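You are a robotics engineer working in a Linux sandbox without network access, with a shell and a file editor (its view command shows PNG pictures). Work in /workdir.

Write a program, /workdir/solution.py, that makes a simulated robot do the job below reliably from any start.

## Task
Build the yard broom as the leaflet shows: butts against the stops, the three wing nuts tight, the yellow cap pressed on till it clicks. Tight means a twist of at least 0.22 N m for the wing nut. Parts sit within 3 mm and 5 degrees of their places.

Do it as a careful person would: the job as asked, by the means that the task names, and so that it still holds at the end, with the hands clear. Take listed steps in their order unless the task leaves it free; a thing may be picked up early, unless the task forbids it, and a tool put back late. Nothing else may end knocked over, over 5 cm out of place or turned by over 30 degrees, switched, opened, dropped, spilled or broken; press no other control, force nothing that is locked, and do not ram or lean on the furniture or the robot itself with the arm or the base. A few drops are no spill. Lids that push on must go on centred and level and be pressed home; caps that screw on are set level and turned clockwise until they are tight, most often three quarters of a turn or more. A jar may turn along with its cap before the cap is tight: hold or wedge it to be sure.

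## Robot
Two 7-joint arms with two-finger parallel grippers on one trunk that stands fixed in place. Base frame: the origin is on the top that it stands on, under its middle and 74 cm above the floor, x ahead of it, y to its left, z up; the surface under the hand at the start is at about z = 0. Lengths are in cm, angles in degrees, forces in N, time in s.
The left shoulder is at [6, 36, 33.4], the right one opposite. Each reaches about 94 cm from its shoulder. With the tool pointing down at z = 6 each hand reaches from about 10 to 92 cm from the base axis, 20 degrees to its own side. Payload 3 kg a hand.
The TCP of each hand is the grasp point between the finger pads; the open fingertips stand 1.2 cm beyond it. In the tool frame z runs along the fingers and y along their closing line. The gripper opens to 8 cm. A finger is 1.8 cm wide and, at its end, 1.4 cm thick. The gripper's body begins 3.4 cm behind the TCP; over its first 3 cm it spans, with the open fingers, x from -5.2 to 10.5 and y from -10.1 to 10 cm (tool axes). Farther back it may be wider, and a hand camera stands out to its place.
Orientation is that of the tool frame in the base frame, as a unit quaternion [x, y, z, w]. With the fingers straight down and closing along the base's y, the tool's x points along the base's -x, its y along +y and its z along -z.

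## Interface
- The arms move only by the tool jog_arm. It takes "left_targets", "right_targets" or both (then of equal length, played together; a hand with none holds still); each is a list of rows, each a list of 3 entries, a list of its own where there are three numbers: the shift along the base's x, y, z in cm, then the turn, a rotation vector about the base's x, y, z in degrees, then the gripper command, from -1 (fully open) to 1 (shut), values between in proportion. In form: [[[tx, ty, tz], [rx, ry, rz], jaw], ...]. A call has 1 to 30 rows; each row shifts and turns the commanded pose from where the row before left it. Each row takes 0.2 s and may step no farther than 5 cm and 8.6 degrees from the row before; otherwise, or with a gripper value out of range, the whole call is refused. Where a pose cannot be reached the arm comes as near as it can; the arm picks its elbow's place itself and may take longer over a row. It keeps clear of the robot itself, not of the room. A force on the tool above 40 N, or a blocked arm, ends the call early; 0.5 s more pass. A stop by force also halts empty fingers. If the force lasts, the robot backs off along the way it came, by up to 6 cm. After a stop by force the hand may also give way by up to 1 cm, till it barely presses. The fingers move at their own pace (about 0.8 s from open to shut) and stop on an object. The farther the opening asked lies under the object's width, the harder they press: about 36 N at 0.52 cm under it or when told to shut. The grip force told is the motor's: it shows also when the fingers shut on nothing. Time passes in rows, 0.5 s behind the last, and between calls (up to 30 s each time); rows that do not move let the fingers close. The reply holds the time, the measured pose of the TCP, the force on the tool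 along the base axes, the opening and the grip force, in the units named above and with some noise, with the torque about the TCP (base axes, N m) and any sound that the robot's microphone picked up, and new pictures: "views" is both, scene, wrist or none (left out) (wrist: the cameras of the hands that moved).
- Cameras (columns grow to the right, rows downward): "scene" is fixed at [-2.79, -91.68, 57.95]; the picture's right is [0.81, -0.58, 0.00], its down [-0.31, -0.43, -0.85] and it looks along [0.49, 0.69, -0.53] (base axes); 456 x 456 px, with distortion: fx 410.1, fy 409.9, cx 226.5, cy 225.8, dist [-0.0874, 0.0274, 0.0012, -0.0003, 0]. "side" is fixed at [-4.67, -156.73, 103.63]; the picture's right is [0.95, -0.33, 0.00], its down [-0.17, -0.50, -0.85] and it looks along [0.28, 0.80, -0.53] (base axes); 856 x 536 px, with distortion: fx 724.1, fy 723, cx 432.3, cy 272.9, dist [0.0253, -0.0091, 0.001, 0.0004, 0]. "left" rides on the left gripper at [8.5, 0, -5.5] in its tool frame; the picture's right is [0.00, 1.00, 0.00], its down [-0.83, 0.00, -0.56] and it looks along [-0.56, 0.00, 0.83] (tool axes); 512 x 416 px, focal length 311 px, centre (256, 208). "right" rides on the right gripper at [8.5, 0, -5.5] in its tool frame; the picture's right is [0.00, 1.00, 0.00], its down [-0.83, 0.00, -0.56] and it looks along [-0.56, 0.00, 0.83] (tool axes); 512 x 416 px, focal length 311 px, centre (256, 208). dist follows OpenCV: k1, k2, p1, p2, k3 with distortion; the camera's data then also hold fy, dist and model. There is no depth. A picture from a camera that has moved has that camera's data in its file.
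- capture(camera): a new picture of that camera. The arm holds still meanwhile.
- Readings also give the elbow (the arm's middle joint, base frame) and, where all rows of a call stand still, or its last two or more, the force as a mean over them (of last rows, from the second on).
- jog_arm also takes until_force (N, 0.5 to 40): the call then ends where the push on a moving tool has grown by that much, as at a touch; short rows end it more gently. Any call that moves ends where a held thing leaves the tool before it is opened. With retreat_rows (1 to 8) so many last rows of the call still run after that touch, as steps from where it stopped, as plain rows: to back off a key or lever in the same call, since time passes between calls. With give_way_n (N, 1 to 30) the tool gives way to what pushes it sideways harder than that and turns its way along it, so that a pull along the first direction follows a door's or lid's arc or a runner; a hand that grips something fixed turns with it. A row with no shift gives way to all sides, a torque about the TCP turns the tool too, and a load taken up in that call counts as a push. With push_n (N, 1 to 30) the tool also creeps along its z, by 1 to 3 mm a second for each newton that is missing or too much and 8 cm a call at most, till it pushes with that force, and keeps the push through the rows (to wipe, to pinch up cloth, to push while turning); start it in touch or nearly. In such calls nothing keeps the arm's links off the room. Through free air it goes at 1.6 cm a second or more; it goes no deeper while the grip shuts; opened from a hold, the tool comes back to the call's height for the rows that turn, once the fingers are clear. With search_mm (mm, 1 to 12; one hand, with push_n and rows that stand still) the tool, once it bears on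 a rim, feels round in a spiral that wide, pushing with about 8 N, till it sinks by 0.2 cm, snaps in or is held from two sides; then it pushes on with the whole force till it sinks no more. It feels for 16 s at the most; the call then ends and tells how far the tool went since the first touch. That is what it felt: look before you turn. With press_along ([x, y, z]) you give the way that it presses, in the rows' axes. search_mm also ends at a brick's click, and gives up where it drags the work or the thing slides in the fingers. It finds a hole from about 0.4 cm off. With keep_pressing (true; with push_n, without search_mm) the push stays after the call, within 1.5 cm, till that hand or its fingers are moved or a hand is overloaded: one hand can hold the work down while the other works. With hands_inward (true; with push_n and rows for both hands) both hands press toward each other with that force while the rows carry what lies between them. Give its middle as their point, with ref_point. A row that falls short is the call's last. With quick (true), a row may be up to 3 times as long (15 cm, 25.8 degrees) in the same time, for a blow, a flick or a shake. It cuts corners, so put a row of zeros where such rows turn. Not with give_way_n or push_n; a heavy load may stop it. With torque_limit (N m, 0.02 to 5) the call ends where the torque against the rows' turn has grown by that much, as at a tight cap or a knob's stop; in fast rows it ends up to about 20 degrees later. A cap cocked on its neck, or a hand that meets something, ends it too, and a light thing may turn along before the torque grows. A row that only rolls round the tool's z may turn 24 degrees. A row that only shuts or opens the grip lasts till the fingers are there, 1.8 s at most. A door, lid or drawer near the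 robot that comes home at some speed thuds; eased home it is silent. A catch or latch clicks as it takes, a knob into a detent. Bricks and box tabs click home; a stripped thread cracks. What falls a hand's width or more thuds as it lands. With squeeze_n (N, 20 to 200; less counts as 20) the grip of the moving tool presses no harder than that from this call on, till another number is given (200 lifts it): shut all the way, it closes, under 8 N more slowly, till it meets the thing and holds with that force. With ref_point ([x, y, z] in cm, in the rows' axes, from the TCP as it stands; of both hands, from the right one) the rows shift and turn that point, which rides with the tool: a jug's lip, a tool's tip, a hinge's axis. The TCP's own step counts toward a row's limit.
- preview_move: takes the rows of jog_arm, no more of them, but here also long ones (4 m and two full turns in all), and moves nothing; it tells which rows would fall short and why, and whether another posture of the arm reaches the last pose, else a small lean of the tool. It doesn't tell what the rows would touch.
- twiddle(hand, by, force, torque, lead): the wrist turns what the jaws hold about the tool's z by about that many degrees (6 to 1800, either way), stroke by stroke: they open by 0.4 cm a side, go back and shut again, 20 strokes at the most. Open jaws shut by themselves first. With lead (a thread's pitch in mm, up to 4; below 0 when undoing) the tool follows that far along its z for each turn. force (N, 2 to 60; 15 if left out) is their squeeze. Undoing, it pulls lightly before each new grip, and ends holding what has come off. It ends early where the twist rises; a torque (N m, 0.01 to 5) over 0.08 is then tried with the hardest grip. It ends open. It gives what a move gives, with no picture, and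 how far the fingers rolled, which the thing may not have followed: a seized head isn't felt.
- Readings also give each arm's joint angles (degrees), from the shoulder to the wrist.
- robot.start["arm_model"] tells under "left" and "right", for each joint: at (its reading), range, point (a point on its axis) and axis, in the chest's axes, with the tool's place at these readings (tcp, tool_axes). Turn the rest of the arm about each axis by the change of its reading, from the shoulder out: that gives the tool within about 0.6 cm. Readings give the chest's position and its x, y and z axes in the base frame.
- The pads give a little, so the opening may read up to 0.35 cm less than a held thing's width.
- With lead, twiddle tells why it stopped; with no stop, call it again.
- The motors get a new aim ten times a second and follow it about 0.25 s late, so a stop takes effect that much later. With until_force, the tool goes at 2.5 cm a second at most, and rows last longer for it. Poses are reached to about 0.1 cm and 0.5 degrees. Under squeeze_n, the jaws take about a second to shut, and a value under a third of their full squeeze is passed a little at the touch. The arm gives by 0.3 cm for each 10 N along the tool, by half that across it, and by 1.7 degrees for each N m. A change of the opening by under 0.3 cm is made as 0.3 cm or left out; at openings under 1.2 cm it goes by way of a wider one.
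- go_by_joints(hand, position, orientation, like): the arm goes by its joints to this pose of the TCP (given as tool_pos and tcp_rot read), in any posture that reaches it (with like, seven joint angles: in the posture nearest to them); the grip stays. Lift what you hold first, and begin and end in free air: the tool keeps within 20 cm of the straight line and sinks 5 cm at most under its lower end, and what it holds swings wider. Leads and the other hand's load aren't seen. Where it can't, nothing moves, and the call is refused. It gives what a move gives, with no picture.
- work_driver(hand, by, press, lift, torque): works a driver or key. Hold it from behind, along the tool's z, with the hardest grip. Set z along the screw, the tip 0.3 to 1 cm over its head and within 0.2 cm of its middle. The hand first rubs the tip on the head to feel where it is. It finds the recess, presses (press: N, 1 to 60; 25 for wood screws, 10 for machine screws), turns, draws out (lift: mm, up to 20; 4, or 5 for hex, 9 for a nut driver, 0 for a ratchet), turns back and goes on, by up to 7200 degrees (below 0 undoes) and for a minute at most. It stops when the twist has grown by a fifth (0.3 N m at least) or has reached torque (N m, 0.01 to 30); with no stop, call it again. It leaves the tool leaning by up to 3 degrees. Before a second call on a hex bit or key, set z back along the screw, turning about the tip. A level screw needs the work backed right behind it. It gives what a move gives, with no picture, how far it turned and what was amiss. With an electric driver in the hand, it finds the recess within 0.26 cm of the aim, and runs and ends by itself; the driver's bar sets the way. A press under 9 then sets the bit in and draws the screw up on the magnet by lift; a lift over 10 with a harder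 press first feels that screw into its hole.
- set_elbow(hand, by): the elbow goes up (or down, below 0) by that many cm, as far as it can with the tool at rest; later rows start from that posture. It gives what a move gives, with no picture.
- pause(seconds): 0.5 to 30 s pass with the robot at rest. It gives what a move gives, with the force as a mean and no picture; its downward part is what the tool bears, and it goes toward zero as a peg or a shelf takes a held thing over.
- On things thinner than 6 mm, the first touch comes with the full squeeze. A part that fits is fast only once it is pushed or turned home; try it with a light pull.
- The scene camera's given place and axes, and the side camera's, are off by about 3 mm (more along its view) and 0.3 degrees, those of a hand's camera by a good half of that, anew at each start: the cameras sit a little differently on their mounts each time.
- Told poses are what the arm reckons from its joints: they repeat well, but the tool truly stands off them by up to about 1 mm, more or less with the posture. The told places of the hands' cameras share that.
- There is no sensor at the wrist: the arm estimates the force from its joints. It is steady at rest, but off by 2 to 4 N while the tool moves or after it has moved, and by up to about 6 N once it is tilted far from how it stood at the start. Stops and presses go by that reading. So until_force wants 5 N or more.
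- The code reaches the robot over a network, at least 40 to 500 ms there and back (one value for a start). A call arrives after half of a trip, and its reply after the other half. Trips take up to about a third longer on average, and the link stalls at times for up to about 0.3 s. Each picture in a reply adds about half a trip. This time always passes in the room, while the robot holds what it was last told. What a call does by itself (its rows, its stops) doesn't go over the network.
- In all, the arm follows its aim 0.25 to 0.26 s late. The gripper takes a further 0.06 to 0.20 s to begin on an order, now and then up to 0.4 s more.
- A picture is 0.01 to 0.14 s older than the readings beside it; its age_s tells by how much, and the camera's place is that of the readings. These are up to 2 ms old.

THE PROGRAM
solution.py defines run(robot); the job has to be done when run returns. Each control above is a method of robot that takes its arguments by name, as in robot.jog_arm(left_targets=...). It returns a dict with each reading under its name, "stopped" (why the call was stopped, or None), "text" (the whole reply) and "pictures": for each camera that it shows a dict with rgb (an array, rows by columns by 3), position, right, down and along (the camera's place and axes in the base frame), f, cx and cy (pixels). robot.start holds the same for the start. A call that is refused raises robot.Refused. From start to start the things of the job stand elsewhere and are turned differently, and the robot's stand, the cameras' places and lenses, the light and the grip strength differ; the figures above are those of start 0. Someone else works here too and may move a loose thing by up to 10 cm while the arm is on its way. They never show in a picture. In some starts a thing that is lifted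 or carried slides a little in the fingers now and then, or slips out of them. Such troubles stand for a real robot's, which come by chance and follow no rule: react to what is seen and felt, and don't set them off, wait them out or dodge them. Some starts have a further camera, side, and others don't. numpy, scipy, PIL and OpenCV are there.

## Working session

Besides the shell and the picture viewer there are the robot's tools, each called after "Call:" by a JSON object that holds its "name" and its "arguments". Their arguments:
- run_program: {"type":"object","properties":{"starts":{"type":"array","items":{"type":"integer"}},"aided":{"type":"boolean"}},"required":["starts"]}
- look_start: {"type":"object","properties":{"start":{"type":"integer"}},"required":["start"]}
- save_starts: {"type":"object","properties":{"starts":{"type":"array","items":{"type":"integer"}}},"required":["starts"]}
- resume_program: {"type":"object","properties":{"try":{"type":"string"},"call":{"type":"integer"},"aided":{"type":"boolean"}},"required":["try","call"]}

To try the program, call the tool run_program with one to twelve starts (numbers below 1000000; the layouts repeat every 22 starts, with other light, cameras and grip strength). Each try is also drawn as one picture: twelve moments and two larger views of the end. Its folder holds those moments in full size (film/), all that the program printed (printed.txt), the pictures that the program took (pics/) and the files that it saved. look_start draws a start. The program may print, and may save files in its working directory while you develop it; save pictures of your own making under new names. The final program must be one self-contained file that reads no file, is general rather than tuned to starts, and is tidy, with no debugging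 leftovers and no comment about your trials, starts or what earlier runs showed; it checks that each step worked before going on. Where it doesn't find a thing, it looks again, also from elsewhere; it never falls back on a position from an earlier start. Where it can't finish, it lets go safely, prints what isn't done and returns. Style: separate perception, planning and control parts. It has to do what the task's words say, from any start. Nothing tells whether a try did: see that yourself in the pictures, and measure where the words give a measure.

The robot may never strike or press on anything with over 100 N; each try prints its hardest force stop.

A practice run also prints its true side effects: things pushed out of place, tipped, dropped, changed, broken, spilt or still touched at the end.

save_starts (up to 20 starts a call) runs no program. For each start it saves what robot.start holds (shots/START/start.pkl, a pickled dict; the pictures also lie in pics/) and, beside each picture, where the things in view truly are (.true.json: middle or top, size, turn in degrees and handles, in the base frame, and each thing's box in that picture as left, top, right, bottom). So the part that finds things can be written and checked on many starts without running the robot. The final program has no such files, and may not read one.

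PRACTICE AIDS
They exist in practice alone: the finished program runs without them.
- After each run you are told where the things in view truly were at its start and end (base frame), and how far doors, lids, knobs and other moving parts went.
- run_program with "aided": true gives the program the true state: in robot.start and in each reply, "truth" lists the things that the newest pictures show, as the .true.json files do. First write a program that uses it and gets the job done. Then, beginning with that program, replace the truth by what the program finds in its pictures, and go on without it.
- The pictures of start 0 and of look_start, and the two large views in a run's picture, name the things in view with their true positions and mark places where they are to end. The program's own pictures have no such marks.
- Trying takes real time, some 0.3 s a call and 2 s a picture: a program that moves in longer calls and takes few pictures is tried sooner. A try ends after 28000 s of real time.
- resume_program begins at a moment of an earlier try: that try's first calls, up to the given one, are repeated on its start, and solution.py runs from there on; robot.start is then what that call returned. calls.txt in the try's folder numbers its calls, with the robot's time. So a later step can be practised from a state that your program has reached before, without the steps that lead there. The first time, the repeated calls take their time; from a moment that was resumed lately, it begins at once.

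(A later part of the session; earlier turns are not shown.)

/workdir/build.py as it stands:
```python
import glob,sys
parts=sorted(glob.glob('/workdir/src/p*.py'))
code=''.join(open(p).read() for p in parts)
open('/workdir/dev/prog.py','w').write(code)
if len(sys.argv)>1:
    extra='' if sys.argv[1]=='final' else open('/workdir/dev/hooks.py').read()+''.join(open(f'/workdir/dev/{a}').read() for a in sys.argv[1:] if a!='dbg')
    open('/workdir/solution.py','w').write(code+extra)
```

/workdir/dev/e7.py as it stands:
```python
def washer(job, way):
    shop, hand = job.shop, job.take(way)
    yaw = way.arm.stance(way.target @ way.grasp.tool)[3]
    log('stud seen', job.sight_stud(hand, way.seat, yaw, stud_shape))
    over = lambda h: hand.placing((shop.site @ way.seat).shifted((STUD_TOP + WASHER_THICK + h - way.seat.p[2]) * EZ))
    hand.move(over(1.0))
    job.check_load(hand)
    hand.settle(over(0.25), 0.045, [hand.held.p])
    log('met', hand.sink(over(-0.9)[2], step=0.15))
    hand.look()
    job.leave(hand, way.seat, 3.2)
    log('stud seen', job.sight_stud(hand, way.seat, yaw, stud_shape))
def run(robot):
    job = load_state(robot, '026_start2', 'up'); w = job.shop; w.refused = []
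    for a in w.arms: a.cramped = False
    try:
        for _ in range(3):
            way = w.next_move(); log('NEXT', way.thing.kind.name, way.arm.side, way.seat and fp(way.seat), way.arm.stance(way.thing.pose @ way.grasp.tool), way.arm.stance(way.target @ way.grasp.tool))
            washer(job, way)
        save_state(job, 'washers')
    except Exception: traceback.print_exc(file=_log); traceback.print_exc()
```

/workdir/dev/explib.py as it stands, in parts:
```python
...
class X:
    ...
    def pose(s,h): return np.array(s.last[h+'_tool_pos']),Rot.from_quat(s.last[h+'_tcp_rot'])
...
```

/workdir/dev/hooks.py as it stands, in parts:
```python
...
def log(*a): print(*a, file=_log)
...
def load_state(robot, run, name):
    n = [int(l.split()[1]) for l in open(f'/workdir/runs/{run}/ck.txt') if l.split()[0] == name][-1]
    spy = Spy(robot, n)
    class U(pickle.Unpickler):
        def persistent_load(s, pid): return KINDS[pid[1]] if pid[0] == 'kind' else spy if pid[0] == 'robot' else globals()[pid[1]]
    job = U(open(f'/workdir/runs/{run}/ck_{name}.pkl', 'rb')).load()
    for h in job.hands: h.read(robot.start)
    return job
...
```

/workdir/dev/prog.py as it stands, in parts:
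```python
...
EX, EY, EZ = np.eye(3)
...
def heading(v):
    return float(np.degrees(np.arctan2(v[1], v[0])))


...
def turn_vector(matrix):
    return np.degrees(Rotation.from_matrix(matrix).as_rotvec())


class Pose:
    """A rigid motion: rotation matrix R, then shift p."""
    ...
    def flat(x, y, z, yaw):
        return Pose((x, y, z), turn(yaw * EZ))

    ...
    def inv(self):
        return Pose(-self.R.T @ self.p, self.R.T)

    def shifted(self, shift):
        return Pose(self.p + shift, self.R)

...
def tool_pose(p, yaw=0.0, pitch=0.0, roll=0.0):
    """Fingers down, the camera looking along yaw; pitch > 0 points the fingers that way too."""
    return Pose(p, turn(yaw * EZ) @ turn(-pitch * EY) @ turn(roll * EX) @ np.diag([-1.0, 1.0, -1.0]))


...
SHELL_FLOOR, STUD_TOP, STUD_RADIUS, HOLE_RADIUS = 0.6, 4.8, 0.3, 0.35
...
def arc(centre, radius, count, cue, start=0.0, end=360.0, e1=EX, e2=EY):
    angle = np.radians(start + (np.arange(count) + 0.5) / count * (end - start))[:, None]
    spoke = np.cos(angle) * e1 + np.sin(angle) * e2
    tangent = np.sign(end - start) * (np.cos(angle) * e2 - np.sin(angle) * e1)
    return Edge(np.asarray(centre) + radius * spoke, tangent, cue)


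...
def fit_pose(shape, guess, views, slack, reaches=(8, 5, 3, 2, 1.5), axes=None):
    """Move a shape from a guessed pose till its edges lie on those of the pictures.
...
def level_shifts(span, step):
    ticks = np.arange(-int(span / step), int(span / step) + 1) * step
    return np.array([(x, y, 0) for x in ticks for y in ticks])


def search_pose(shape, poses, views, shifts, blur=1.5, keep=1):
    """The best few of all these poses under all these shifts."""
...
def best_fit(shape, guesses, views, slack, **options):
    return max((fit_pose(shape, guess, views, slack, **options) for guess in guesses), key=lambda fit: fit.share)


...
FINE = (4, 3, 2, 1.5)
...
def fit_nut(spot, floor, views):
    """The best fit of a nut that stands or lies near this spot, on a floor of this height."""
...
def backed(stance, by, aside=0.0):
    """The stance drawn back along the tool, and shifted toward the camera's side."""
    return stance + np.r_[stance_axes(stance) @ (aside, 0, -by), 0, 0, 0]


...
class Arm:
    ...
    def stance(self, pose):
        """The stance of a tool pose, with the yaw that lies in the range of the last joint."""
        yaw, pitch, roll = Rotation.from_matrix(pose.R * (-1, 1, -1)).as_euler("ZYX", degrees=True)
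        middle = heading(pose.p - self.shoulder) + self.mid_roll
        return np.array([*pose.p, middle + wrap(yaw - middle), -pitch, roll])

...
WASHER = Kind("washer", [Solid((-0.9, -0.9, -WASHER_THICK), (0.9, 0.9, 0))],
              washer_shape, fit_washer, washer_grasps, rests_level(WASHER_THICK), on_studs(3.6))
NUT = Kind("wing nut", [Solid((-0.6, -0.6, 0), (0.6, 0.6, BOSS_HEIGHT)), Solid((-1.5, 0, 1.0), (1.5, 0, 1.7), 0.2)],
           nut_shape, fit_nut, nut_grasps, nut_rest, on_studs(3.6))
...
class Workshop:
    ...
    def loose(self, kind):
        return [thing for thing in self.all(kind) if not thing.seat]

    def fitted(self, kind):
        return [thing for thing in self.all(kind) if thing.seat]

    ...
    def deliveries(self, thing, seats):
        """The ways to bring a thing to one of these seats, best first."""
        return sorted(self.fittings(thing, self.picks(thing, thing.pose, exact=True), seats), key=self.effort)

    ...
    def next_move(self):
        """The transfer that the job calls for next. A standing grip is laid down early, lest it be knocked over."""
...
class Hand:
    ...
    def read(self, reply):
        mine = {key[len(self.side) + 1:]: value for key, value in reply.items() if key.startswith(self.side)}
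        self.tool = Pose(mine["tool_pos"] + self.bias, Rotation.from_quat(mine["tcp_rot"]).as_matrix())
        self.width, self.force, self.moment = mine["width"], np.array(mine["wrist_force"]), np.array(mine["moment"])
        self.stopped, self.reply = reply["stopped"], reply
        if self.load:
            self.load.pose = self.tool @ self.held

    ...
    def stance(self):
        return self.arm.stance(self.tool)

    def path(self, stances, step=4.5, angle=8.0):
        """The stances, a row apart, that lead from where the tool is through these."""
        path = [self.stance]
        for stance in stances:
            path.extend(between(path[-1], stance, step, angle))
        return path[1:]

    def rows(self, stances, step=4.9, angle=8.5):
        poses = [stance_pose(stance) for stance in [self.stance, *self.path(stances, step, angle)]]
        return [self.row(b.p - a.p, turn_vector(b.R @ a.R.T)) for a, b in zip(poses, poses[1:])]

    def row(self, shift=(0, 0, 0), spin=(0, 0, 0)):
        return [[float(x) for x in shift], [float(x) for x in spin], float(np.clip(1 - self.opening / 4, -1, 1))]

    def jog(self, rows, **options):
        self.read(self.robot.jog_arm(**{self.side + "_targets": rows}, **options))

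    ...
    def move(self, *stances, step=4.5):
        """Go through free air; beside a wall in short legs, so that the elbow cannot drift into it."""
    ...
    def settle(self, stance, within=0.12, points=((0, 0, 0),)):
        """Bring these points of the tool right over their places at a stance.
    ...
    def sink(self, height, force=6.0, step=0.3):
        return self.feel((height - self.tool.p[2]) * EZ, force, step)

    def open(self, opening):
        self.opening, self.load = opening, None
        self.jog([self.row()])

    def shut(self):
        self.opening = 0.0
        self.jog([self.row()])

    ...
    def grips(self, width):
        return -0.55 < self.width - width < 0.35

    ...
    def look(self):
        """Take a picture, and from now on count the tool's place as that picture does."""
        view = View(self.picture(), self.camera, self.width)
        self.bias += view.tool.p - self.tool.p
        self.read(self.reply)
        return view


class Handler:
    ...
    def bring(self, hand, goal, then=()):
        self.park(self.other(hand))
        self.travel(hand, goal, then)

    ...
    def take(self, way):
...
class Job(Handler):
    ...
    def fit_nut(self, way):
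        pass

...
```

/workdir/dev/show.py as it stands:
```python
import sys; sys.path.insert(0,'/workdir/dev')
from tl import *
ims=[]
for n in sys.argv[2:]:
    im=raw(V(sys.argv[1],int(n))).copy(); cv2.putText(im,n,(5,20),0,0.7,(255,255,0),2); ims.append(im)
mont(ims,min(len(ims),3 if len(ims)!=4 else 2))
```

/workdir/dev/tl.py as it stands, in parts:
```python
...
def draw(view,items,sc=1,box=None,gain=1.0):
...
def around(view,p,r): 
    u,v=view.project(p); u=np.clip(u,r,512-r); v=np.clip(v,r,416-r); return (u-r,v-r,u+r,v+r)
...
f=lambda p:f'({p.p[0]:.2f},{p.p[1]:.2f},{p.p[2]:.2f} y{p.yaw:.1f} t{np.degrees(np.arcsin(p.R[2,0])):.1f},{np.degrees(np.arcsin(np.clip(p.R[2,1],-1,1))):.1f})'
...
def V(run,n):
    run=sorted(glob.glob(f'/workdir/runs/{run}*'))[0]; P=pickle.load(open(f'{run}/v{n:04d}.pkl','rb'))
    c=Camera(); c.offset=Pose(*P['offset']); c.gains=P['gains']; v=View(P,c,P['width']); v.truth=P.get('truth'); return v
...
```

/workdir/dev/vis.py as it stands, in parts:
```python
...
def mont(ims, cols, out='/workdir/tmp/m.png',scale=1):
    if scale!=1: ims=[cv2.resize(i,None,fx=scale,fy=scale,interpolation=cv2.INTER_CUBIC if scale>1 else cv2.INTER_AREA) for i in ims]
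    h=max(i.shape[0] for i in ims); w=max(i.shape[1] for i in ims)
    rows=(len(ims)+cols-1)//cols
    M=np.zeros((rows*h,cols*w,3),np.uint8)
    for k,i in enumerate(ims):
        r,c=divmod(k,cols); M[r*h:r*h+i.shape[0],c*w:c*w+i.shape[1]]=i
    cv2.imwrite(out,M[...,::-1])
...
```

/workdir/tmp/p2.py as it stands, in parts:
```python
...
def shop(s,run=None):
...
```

View /workdir/tmp/m.png

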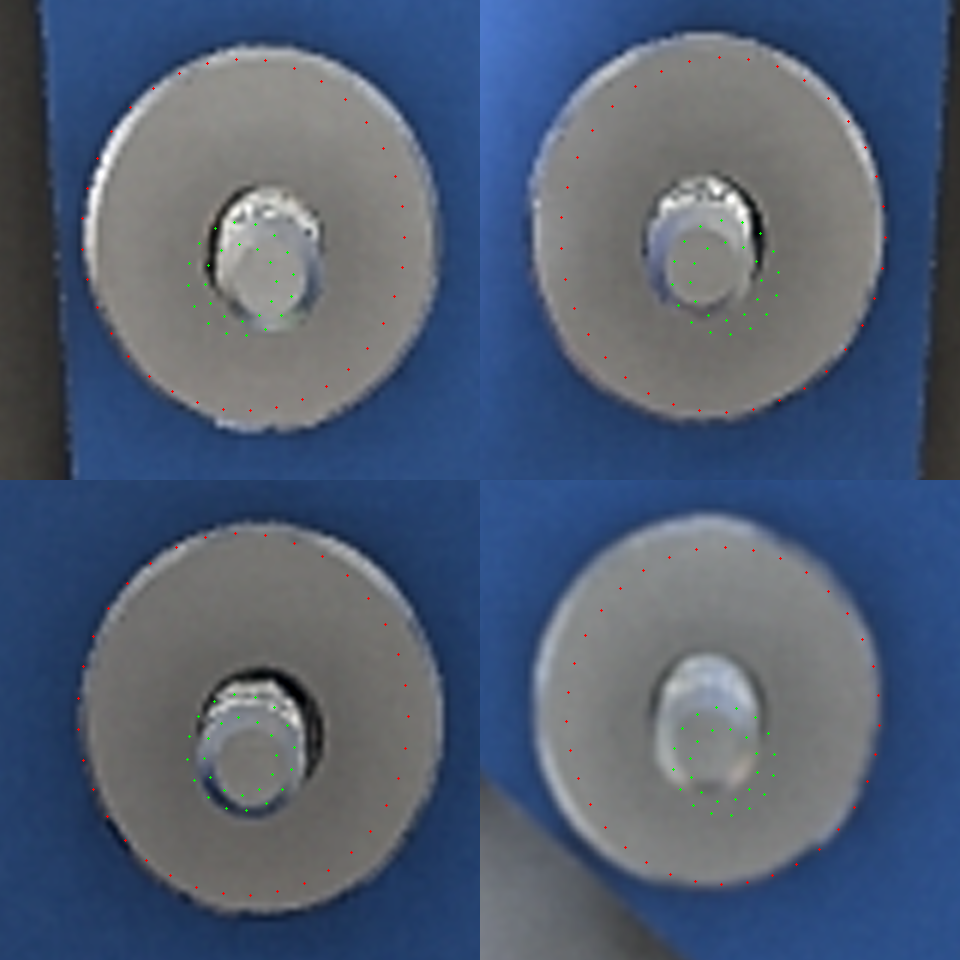

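```bash
cd /workdir && cat > tmp/a.py <<'E'
import sys; sys.path.insert(0,'/workdir/dev')
from tl import *
ims=[]
sh=lambda eye:[arc((0,0,0),1.09,36,"blue",360,0)]
for r,n,top,z in (('027',944,(20.6,7.07),3.5),('027',967,(40.85,1),3.5),('027',988,(33.1,11.8),3.7),('028',1004,(20.6,7.07),3.5),('028',1007,(20.6,7.07),3.5),('028',1010,(20.6,7.07),3.5),('028',1015,(20.6,7.07),3.5)):
    v=V(r,n); T=Pose((*top,z))
    a=best_fit(sh,search_pose(sh,[T],[v],level_shifts(0.8,0.05),2.0),[v],(0.2,0.2,0.3 if n<1005 else 0.01,0,0,0),reaches=FINE)
    print(n,a.pose.p,round(a.share,2),a.seen)
v=V('028',996); a=fit_nut((54.07,9.49),0,[v]); print(f(a.pose),a.share); ims.append(draw(v,[(nut_shape,a.pose)],4,around(v,a.pose.p+EZ,60),1.3))
held=V('028',1000+4).tool.inv()
for n in (1004,1007,1010,1015):
    v=V('028',n); g=v.tool@Pose((0,0,1.46),np.diag([-1.,1,-1]))
    for sl in ((0.5,0.05,0.15,0.3,3,0.5),(0.3,0.02,0.05,0.1,0.1,0.5)):
        a=fit_pose(nut_shape,g,[v],sl,(9,6,4,3,2,1.5),v.tool); h=v.tool.inv()@a.pose; print(n,h.p,turn_vector(h.R@np.diag([-1.,1,-1])),round(a.share,2),a.seen)
    ims.append(draw(v,[(nut_shape,a.pose)],4,around(v,a.pose.p+EZ,60),1.3))
mont(ims,3)
E
python3 tmp/a.py
```

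```text
944 [20.559  7.084  3.62 ] 1.0 36
967 [40.928  0.926  3.573] 1.0 36
988 [33.172 11.787  3.754] 1.0 36
1004 [20.49   6.994  3.666] 0.97 36
1007 [20.478  7.017  3.5  ] 0.83 36
1010 [20.477  7.007  3.5  ] 0.66 32
1015 [20.327  6.976  3.5  ] 0.61 36
(54.08,9.49,0.00 y46.6 t0.0,0.0) 0.6257636600520088
1004 [-0.     0.002  1.403] [-0.033  0.616  0.206] 0.58 79
1004 [-0.061  0.002  1.454] [-0.003 -0.     0.236] 0.57 79
1007 [-0.132  0.011  1.446] [-0.005  1.481  0.177] 0.63 79
1007 [-0.152  0.009  1.454] [-0.002  0.     0.185] 0.58 79
1010 [-0.064  0.016  1.437] [-0.004  0.245  0.335] 0.57 79
1010 [-0.088  0.007  1.454] [-0.001  0.     0.213] 0.51 79
1015 [-0.057  0.043  1.43 ] [ 0.004 -0.496 -0.045] 0.77 79
1015 [-0.077  0.029  1.453] [-0.005 -0.001  0.118] 0.67 79
```

View /workdir/tmp/m.png

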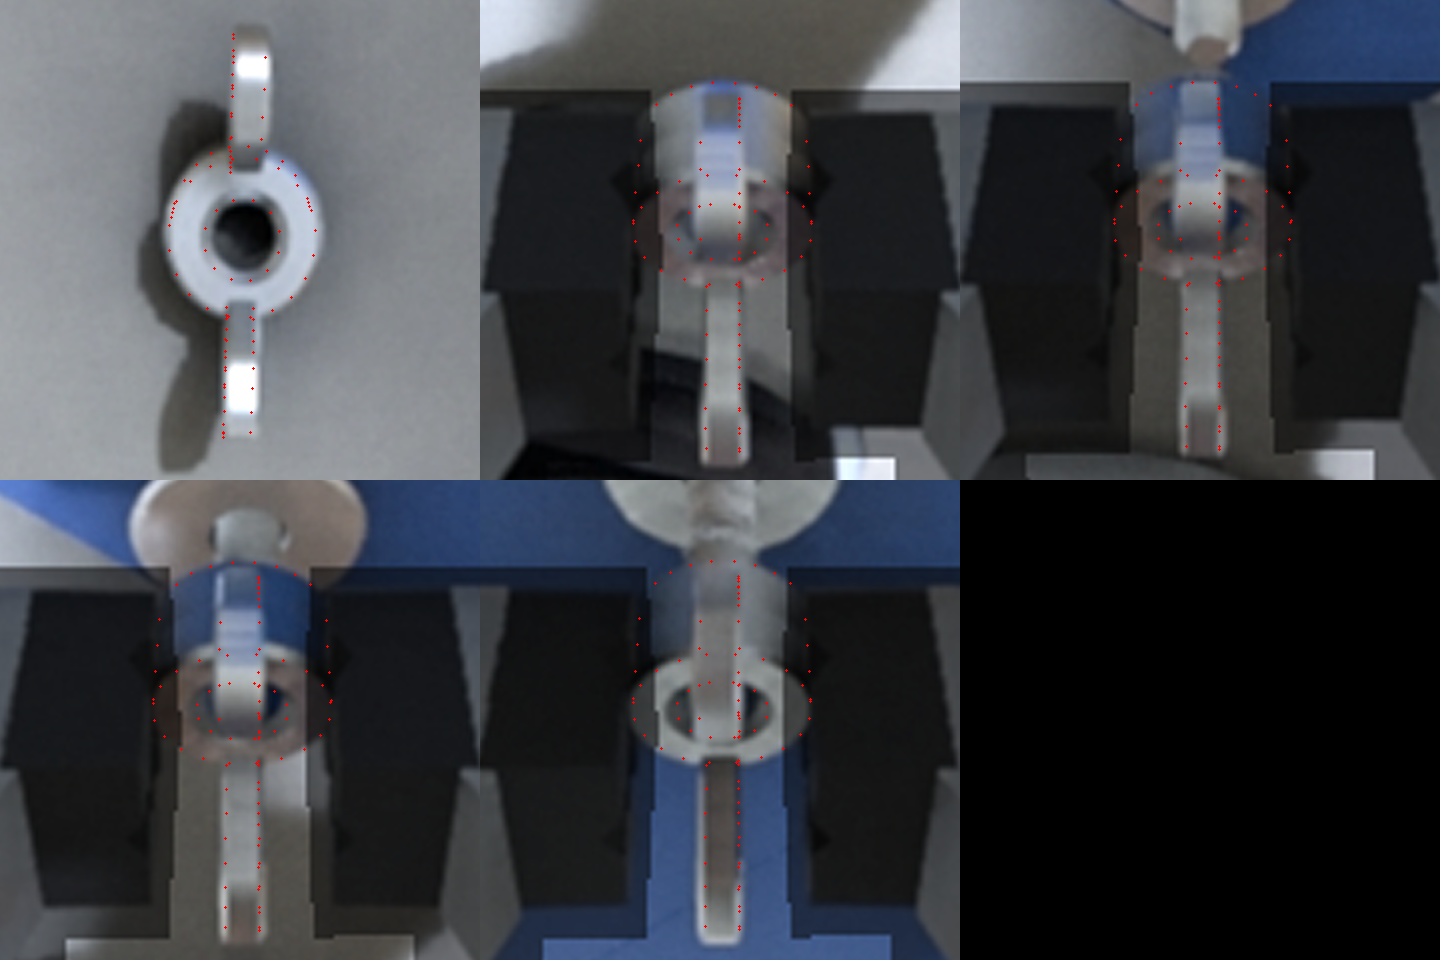

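```bash
cd /workdir && cat > dev/e8.py <<'E'
exec(open('/workdir/dev/e7.py').read().split('def run')[0])
def ringed(eye): return [arc((0,0,0),1.09,36,"blue",360,0)]
def sight(job,hand,seat,yaw):
    top = job.shop.site(np.r_[seat.p[:2], STUD_TOP])
    job.bring(hand, backed(np.r_[top, yaw, 0, 0], 6.0, -6.3))
    v=[hand.look()]; T=Pose((*top[:2],3.6))
    a=best_fit(ringed,search_pose(ringed,[T],v,level_shifts(0.8,0.05),2.0),v,(0.2,0.2,0.3,0,0,0),reaches=FINE)
    log('ring',a.pose.p-T.p,a.share); return np.r_[a.pose.p[:2],STUD_TOP]
def run(robot):
    job = load_state(robot, '026_start2', 'up'); w = job.shop; w.refused = []
    for a in w.arms: a.cramped = False
    try:
        washer(job, w.next_move())
        seats=[s for s in NUT.seats if np.linalg.norm(s.p-w.fitted(WASHER)[0].seat.p)<1]
        way=min([x for n in w.loose(NUT) for x in w.deliveries(n,seats)],key=w.effort)
        hand = job.take(way); arm = way.arm
        top = w.site(np.r_[way.seat.p[:2], STUD_TOP]); mid = heading(top - arm.shoulder) + arm.mid_roll; log('mid', mid, hand.held.p)
        yaw = mid + 90
        top=sight(job,hand, way.seat, yaw)
        def over(h):
            t = tool_pose((0,0,0), yaw); return arm.stance(t.shifted(top + h * EZ - t(hand.held.p)))
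        hand.move(over(1.0))
        hand.settle(over(0.25), 0.035, [hand.held.p]); hand.look()
        log('met', hand.sink(over(-0.9)[2], 5, 0.05), over(0)); hand.look()
        for k in range(4):
            hand.jog([hand.row(spin=-15*EZ)]*3, push_n=4)
        hand.look()
        for k in range(12):
            hand.open(4.6); hand.jog([hand.row(spin=22.5*EZ)]*8)
            hand.settle(np.r_[top[:2], hand.tool.p[2], yaw, 0, 0], 0.08)
            if k < 2: hand.look()
            hand.shut()
            if not hand.grips(1.4): break
            hand.jog([hand.row(spin=-15*EZ)]*12, push_n=4, torque_limit=0.2)
            if hand.stopped: break
        hand.jog([hand.row()]*3); hand.look()
        hand.open(4.6); hand.move(backed(hand.stance,3)); hand.look()
    except Exception: traceback.print_exc(file=_log); traceback.print_exc()
E
python3 build.py e8.py
cat > dev/last.py <<'E'
import sys,glob,os,subprocess
run=sorted(glob.glob('/workdir/runs/*'))[-1]; n=int(sys.argv[1])
ns=[os.path.basename(p)[1:5] for p in sorted(glob.glob(run+'/v*.pkl'))][-n:]
subprocess.run(['python3','/workdir/dev/show.py',os.path.basename(run),*ns])
E
```

```text
(no output)
```

Call:
{"name": "resume_program", "arguments": {"try": "026_start2", "call": 922}}

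```text
start 2: the program ran to its end; ended at 1336 s after 83 calls; force stops 0; side effects: none; picture: runs/029_start2/film.png
truly, at the start (base frame, cm): grooved broom shell middle [31.6, 27.9, 2.4], turned -100.0 degrees; broom bundle middle [15.1, -12.5, 1.2], turned -68.0 degrees; broom bundle middle [26.8, -21.0, 1.2], turned -90.0 degrees; broom bundle middle [31.6, -21.0, 1.2], turned -90.0 degrees; broom bundle middle [36.4, -21.0, 1.2], turned -90.0 degrees; broom bundle middle [41.2, -21.0, 1.2], turned -90.0 degrees; broom bundle middle [46.0, -21.0, 1.2], turned -90.0 degrees; broom bundle middle [50.7, -21.6, 1.2], turned -91.0 degrees; broom bundle middle [60.5, -16.3, 1.2], turned -85.0 degrees; broom handle middle [28.5, 13.3, 1.2], turned 179.0 degrees; handle grip middle [69.3, -12.2, 5.5], turned 17.0 degrees; clamp bar middle [55.8, 28.2, 2.2], turned 2.0 degrees; broom head cover middle [62.8, 56.3, 1.1], turned 98.0 degrees; washer middle [49.8, 39.6, 1.8], turned 92.0 degrees; washer middle [50.0, 34.6, 1.8], turned 92.0 degrees; washer middle [50.1, 29.6, 1.8], turned 92.0 degrees
truly, at the end (base frame, cm): grooved broom shell middle [31.7, 7.7, 2.4], turned 73.0 degrees; broom bundle middle [30.7, -10.6, 1.5], turned 176.0 degrees; broom bundle middle [16.9, -5.9, 1.5], turned -33.0 degrees; broom bundle middle [19.8, -7.0, 1.5], turned -28.0 degrees; broom bundle middle [22.5, -8.1, 1.5], turned -34.0 degrees; broom bundle middle [25.1, -9.0, 1.5], turned 179.0 degrees; broom bundle middle [36.5, -11.7, 1.5], turned -171.0 degrees; broom bundle middle [28.0, -9.9, 1.5], turned 176.0 degrees; broom bundle middle [33.6, -11.2, 1.5], turned -179.0 degrees; broom handle middle [36.9, 24.5, 1.4], turned -107.0 degrees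; handle grip middle [32.1, 53.7, 1.5], turned 106.0 degrees; broom head cover middle [31.7, 7.7, 3.9], turned 73.0 degrees; washer middle [49.8, 39.6, 1.8], turned 92.0 degrees; washer middle [50.0, 34.6, 1.8], turned 92.0 degrees; washer middle [20.5, 7.0, 3.4], turned 161.0 degrees; hanging cap middle [50.5, 4.3, 1.4], turned 48.0 degrees
```

```bash
cd /workdir && sed -n '/^mid/,$p' runs/029_start2/log.txt | cut -c1-200; python3 dev/last.py 6
```

```text
mid 116.2649358506456 [0.01 0.   1.35]
  #958 1257.9 R22 [14.96  4.45 10.78] [-153.9   -0.1    0.1] F[2.9 0.8 1. ] Mz-0.06 w1.35 e-13   
  #959 1258.6 R1 [14.96  4.47 10.78] [-153.9   -0.1    0.1] F[2.8 0.9 0.8] Mz-0.07 w1.35 e-13 {'views': 'wrist'}  
ring [-0.06 -0.14  0.09] 1.0
  #960 1261.4 go_by_joints R0 [14.99  4.44 10.78] [-153.9   -0.1    0.1] F[ 1.4 -0.9 -1.1] Mz-0.03 w1.35 e-1 {'hand': 'right', 'position': [14.96, 4.47, 10.78], 'orientation': [0.974, 0.226, 0.001, 0.
  #961 1262.5 R2 [20.56  6.97  7.17] [-154.    -0.1    0.1] F[0.6 1.  0.7] Mz-0.05 w1.35 e-2   
  #962 1264.0 R5 [20.54  7.07  6.39] [-153.5   -0.1   -0.3] F[ 1.  -0.6  2.4] Mz0.02 w1.35 e-2   
  #963 1265.6 R5 [20.51  7.01  6.46] [-153.4   -0.1    0.2] F[0.4 0.6 2.4] Mz0.01 w1.35 e-2   
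  #964 1266.3 R1 [20.51  7.    6.47] [-153.4   -0.1    0.2] F[0.4 0.6 2.5] Mz0.01 w1.35 e-2 {'views': 'wrist'}  
  #965 1269.8 R24 [20.48  7.02  5.94] [-153.7    0.1    0.2] F[ 1.   0.1 -0.7] Mz0.06 w1.35 e-2 {'until_force': 5} stopped in row 15 (right hand): the force on the tool changed by as much as was asked
met True [ 20.53   6.95   6.15 206.26  -0.     0.  ]
  #966 1270.6 R1 [20.48  7.04  5.95] [-153.7    0.1    0.2] F[ 1.1  0.  -0.5] Mz0.08 w1.35 e-2 {'views': 'wrist'}  
  #967 1271.8 R3 [20.54  7.03  5.67] [161.4   0.3   0.2] F[ 2.  -0.5  1.6] Mz-0.21 w1.35 e0 {'push_n': 4}  
  #968 1272.9 R3 [20.54  7.03  5.42] [116.1  -0.    0.3] F[ 0.7 -0.3  1.1] Mz-0.06 w1.35 e2 {'push_n': 4}  
  #969 1274.1 R3 [20.49  7.03  5.4 ] [71.   0.   0.3] F[-1.5  0.3  5.8] Mz0.01 w1.35 e3 {'push_n': 4}  
  #970 1275.2 R3 [20.57  7.08  5.39] [26.1  0.1  0.3] F[2.  2.  3.4] Mz-0.13 w1.35 e5 {'push_n': 4}  
  #971 1276.0 R1 [20.57  7.08  5.39] [26.1  0.1  0.3] F[2.4 1.8 4. ] Mz-0.12 w1.35 e5 {'views': 'wrist'}  
  #972 1277.2 R1 [20.57  7.04  5.3 ] [26.1  0.1  0.3] F[0.2 0.4 1.4] Mz-0.11 w4.64 e5   
  #973 1279.3 R8 [20.58  7.02  5.34] [-153.3   -0.1    0.5] F[ 1.  -0.3  1.7] Mz-0.04 w4.64 e-3   
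  #974 1280.1 R1 [20.57  7.01  5.34] [-153.9   -0.     0.4] F[1.2 1.7 1.6] Mz-0.04 w4.64 e-3 {'views': 'wrist'}  
  #975 1281.3 R1 [20.57  7.02  5.34] [-153.9   -0.     0.4] F[1.1 2.2 1.4] Mz-0.05 w1.35 e-3   
  #976 1285.4 R12 [20.61  6.99  5.28] [26.   0.2  0.3] F[0.4 0.8 4. ] Mz-0.11 w1.35 e4 {'push_n': 4, 'torque_limit': 0.2}  
  #977 1286.6 R1 [20.51  6.93  5.18] [26.3  0.2  0.3] F[ 0.3 -1.4  0.8] Mz-0.07 w4.64 e4   
  #978 1288.7 R8 [20.53  7.02  5.22] [-153.2   -0.1    0.4] F[ 0.6 -0.1 -1.2] Mz-0.09 w4.64 e-4   
  #979 1289.5 R1 [20.51  6.99  5.21] [-153.8   -0.     0.4] F[ 2.  -0.1 -0.5] Mz-0.05 w4.64 e-4 {'views': 'wrist'}  
  #980 1290.6 R1 [20.51  6.99  5.21] [-153.8   -0.     0.4] F[ 1.8  0.3 -0.1] Mz-0.05 w1.35 e-4   
  #981 1294.0 R12 [20.51  7.    5.14] [26.3  0.1  0.3] F[1.1 0.2 4.1] Mz0.01 w1.35 e3 {'push_n': 4, 'torque_limit': 0.2}  
  #982 1295.1 R1 [20.5   7.01  5.05] [26.1  0.1  0.3] F[-0.4  1.5  2.1] Mz-0.05 w4.64 e3   
  #983 1297.3 R8 [20.49  7.01  5.06] [-153.3   -0.     0.4] F[ 0.2 -0.5 -0.9] Mz-0.03 w4.64 e-5   
  #984 1298.4 R1 [20.48  7.01  5.05] [-153.4    0.1    0.4] F[0.4 0.6 0. ] Mz-0.01 w1.35 e-5   
  #985 1301.4 R12 [20.49  7.03  5.  ] [26.3  0.1  0.4] F[1.  1.  1.8] Mz-0.04 w1.35 e3 {'push_n': 4, 'torque_limit': 0.2}  
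  #986 1302.5 R1 [20.49  7.02  5.  ] [26.3  0.1  0.4] F[1.5 1.2 0.7] Mz-0.07 w4.64 e3   
  #987 1304.7 R8 [20.49  6.99  4.93] [-153.2   -0.     0.4] F[ 0.8 -1.   1.3] Mz-0.02 w4.64 e-6   
  #988 1306.3 R1 [20.49  6.99  4.93] [-153.4   -0.     0.4] F[1.  0.2 0.5] Mz0.04 w1.35 e-6   
  #989 1309.3 R12 [20.56  7.03  4.86] [25.8  0.4  0.3] F[3.  2.2 4.6] Mz-0.08 w1.35 e2 {'push_n': 4, 'torque_limit': 0.2}  
  #990 1310.5 R1 [20.48  6.97  4.76] [26.2  0.4  0.1] F[2.2 1.  0.2] Mz-0.1 w4.64 e2   
  #991 1312.7 R8 [20.53  7.01  4.81] [-153.1   -0.1    0.2] F[-0.7 -0.9 -0.2] Mz-0.14 w4.64 e-7   
  #992 1313.9 R1 [20.52  7.01  4.81] [-153.8   -0.1    0.2] F[1.1 1.  2.1] Mz-0.06 w1.35 e-7   
  #993 1317.6 R12 [20.53  7.03  4.77] [26.1  0.   0.1] F[ 0.  -0.8  3.6] Mz0.06 w1.35 e1 {'push_n': 4, 'torque_limit': 0.2}  
  #994 1318.8 R1 [20.54  7.01  4.65] [26.1  0.   0.1] F[ 0.8 -0.6  0.3] Mz0.05 w4.64 e1   
  #995 1320.9 R8 [20.52  7.01  4.73] [-153.3   -0.     0. ] F[ 0.3 -0.4  1. ] Mz-0.03 w4.64 e-8   
  #996 1322.1 R1 [20.54  7.05  4.76] [-153.5   -0.     0. ] F[ 0.1 -1.   3.9] Mz-0.03 w1.35 e-8   
  #997 1326.4 R12 [20.51  7.04  4.75] [26.3  0.2  0.1] F[-0.3 -1.4  4. ] Mz-0.07 w1.35 e1 {'push_n': 4, 'torque_limit': 0.2}  
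  #998 1327.6 R1 [20.49  7.02  4.6 ] [26.3  0.2  0.1] F[-1.2  0.3  0.8] Mz-0.09 w4.64 e1   
  #999 1329.9 R8 [20.51  6.99  4.55] [-153.4   -0.1    0.2] F[ 2.  -0.2  2.2] Mz-0.14 w4.64 e-9   
  #1000 1331.1 R1 [20.51  7.    4.56] [-153.8   -0.1    0.1] F[ 0.7 -2.4  2.3] Mz-0.11 w1.94 e-9   
  #1001 1332.2 R3 [20.51  7.    4.56] [-153.8   -0.1    0.1] F[ 0.7 -2.4  2.4] Mz-0.12 w1.94 e-9   
  #1002 1333.0 R1 [20.51  7.    4.56] [-153.8   -0.1    0.1] F[ 1.  -2.4  2.4] Mz-0.1 w1.94 e-9 {'views': 'wrist'}  
  #1003 1333.9 R1 [20.51  6.99  4.56] [-153.9   -0.1    0.1] F[ 0.9 -2.6  2. ] Mz-0.11 w4.64 e-9   
  #1004 1334.7 R1 [20.46  7.01  7.64] [-153.8   -0.1    0. ] F[-0.3 -0.5 -1.7] Mz-0.23 w4.64 e-8   
  #1005 1335.5 R1 [20.48  7.    7.61] [-153.8   -0.1    0.1] F[-0.9  0.3 -1.5] Mz-0.23 w4.64 e-8 {'views': 'wrist'}  
```

View /workdir/tmp/m.png

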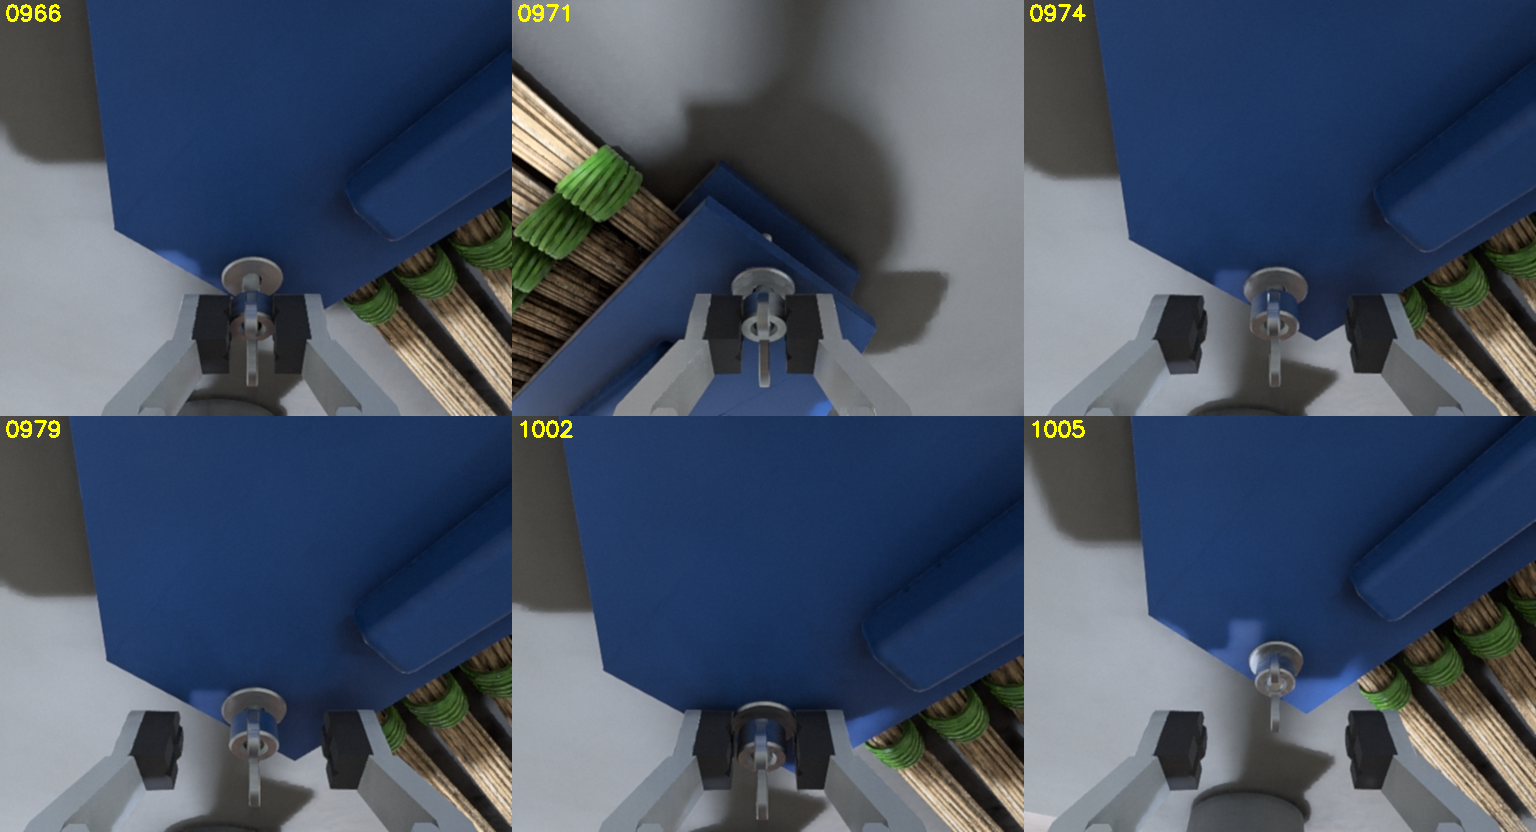

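```bash
cd /workdir && cat > tmp/a.py <<'E'
import sys; sys.path.insert(0,'/workdir/dev')
from tl import *
ims=[]
for n,z in ((966,4.6),(971,4.05),(974,4.0),(979,3.9),(1002,3.7),(1005,3.7)):
    v=V('029',n); yaw=heading(v.tool.R[:,0]); g=Pose.flat(20.52,7.0,z,yaw)
    G=search_pose(nut_shape,[g],[v],np.outer(np.arange(-.4,.4,.03),EZ))
    a=fit_pose(nut_shape,G[0],[v],(0.01,0.05,0.2,0,0,2),(4,3,2,1.5)); print(n,f(a.pose),round(a.share,2),'tool',v.tool.p)
    ims.append(draw(v,[(nut_shape,a.pose)],4,around(v,a.pose.p+EZ*.5,60),1.5))
mont(ims,3)
E
python3 tmp/a.py
```

```text
966 (20.52,7.00,4.64 y26.4 t0.0,0.0) 0.7 tool [20.533  6.988  5.903]
971 (20.50,7.03,4.16 y-154.5 t0.0,0.0) 0.59 tool [20.558  7.048  5.377]
974 (20.54,6.95,3.98 y26.8 t0.0,0.0) 0.55 tool [20.575  6.956  5.292]
979 (20.57,6.91,3.90 y26.5 t0.0,0.0) 0.56 tool [20.534  6.942  5.149]
1002 (20.52,6.99,3.76 y27.0 t0.0,0.0) 0.71 tool [20.531  6.951  4.55 ]
1005 (20.52,7.00,3.77 y26.8 t0.0,0.0) 0.74 tool [20.502  6.948  7.551]
```

View /workdir/tmp/m.png

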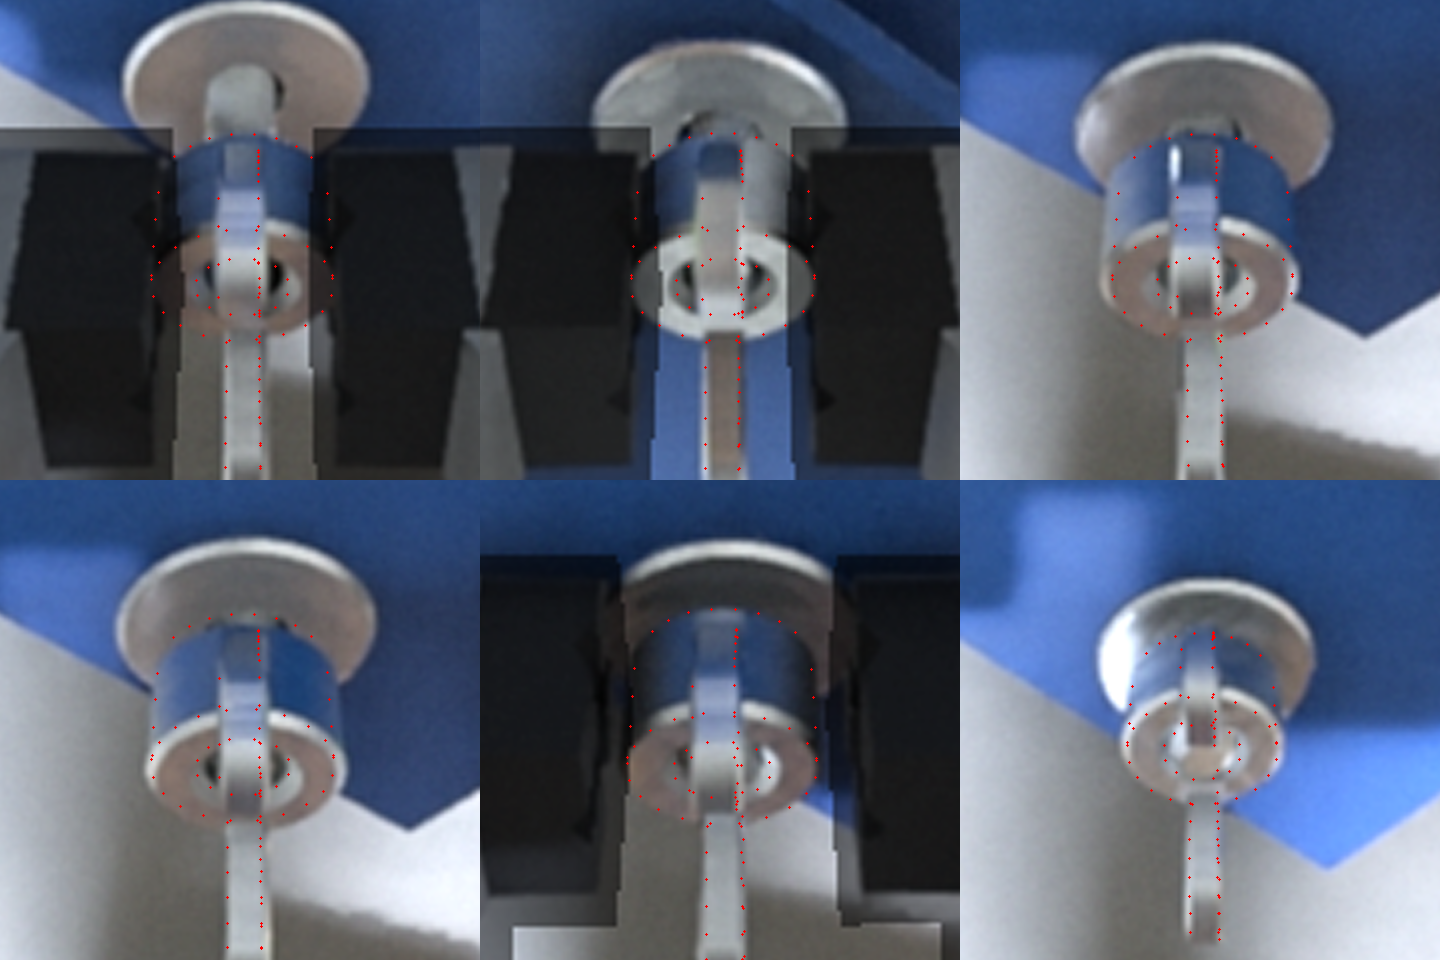

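```bash
cd /workdir && python3 - <<'E'
s=open('dev/e8.py').read()
a=s.index("        log('met'"); b=s.index("    except Exception")
s=s[:a]+'''        log('met', hand.sink(over(-0.9)[2], 7, 0.1), over(0))
        hand.jog([hand.row(spin=-15*EZ)]*12, push_n=4)
        for k in range(20):
            hand.opening=4.6; hand.jog([hand.row()]+[hand.row(spin=22.5*EZ)]*8)
            st=np.r_[top[:2], 5.05, yaw, 0, 0]; hand.jog(hand.rows([st])); hand.settle(st, 0.08)
            hand.shut()
            if not hand.grips(1.4): break
            hand.jog([hand.row(spin=-10*EZ)]*18, torque_limit=0.2)
            if hand.stopped: break
        log('strokes',k, hand.reply['text'][-400:], [t for t in hand.reply.get('truth',[]) if 'nut' in str(t)])
        hand.jog([hand.row()]*3); hand.look(); log([t for t in hand.reply.get('truth',[]) if 'nut' in str(t)])
        for k in range(14):
            hand.jog([hand.row(spin=-2.5*EZ)]*2+[hand.row()]*3); log([l for l in hand.reply['text'].split('\\n') if 'sound' in l or 'heard' in l], hand.moment)
            if k%4==3: hand.look()
        hand.open(4.6); hand.move(backed(hand.stance,3)); hand.look(); log(hand.reply.get('truth'))
'''+s[b:]
open('dev/e8.py','w').write(s)
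E
python3 build.py e8.py
```

```text
(no output)
```

Call:
{"name": "resume_program", "arguments": {"try": "026_start2", "call": 922, "aided": true}}

```text
start 2: the program ran to its end; ended at 1377 s after 95 calls; force stops 0; side effects: none; picture: runs/030_start2/film.png
truly, at the start (base frame, cm): grooved broom shell middle [31.6, 27.9, 2.4], turned -100.0 degrees; broom bundle middle [15.1, -12.5, 1.2], turned -68.0 degrees; broom bundle middle [26.8, -21.0, 1.2], turned -90.0 degrees; broom bundle middle [31.6, -21.0, 1.2], turned -90.0 degrees; broom bundle middle [36.4, -21.0, 1.2], turned -90.0 degrees; broom bundle middle [41.2, -21.0, 1.2], turned -90.0 degrees; broom bundle middle [46.0, -21.0, 1.2], turned -90.0 degrees; broom bundle middle [50.7, -21.6, 1.2], turned -91.0 degrees; broom bundle middle [60.5, -16.3, 1.2], turned -85.0 degrees; broom handle middle [28.5, 13.3, 1.2], turned 179.0 degrees; handle grip middle [69.3, -12.2, 5.5], turned 17.0 degrees; clamp bar middle [55.8, 28.2, 2.2], turned 2.0 degrees; broom head cover middle [62.8, 56.3, 1.1], turned 98.0 degrees; washer middle [49.8, 39.6, 1.8], turned 92.0 degrees; washer middle [50.0, 34.6, 1.8], turned 92.0 degrees; washer middle [50.1, 29.6, 1.8], turned 92.0 degrees
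truly, at the end (base frame, cm): grooved broom shell middle [31.8, 7.5, 2.4], turned 72.0 degrees; broom bundle middle [30.6, -10.7, 1.5], turned -96.0 degrees; broom bundle middle [16.9, -5.8, 1.5], turned -114.0 degrees; broom bundle middle [19.6, -7.0, 1.5], turned -112.0 degrees; broom bundle middle [22.3, -8.1, 1.5], turned -108.0 degrees; broom bundle middle [25.0, -9.1, 1.5], turned -102.0 degrees; broom bundle middle [36.2, -11.9, 1.5], turned -81.0 degrees; broom bundle middle [27.8, -9.9, 1.5], turned -98.0 degrees; broom bundle middle [33.4, -11.4, 1.5], turned -90.0 degrees; broom handle middle [37.3, 24.3, 1.4], turned -108.0 degrees; handle grip middle [32.1, 53.7, 1.5], turned 106.0 degrees; broom head cover middle [31.8, 7.4, 3.9], turned 72.0 degrees; washer middle [49.8, 39.6, 1.8], turned 92.0 degrees; washer middle [50.0, 34.6, 1.8], turned 92.0 degrees; washer middle [20.5, 7.1, 3.4], turned 152.0 degrees; hanging cap middle [50.5, 4.3, 1.4], turned 48.0 degrees
```

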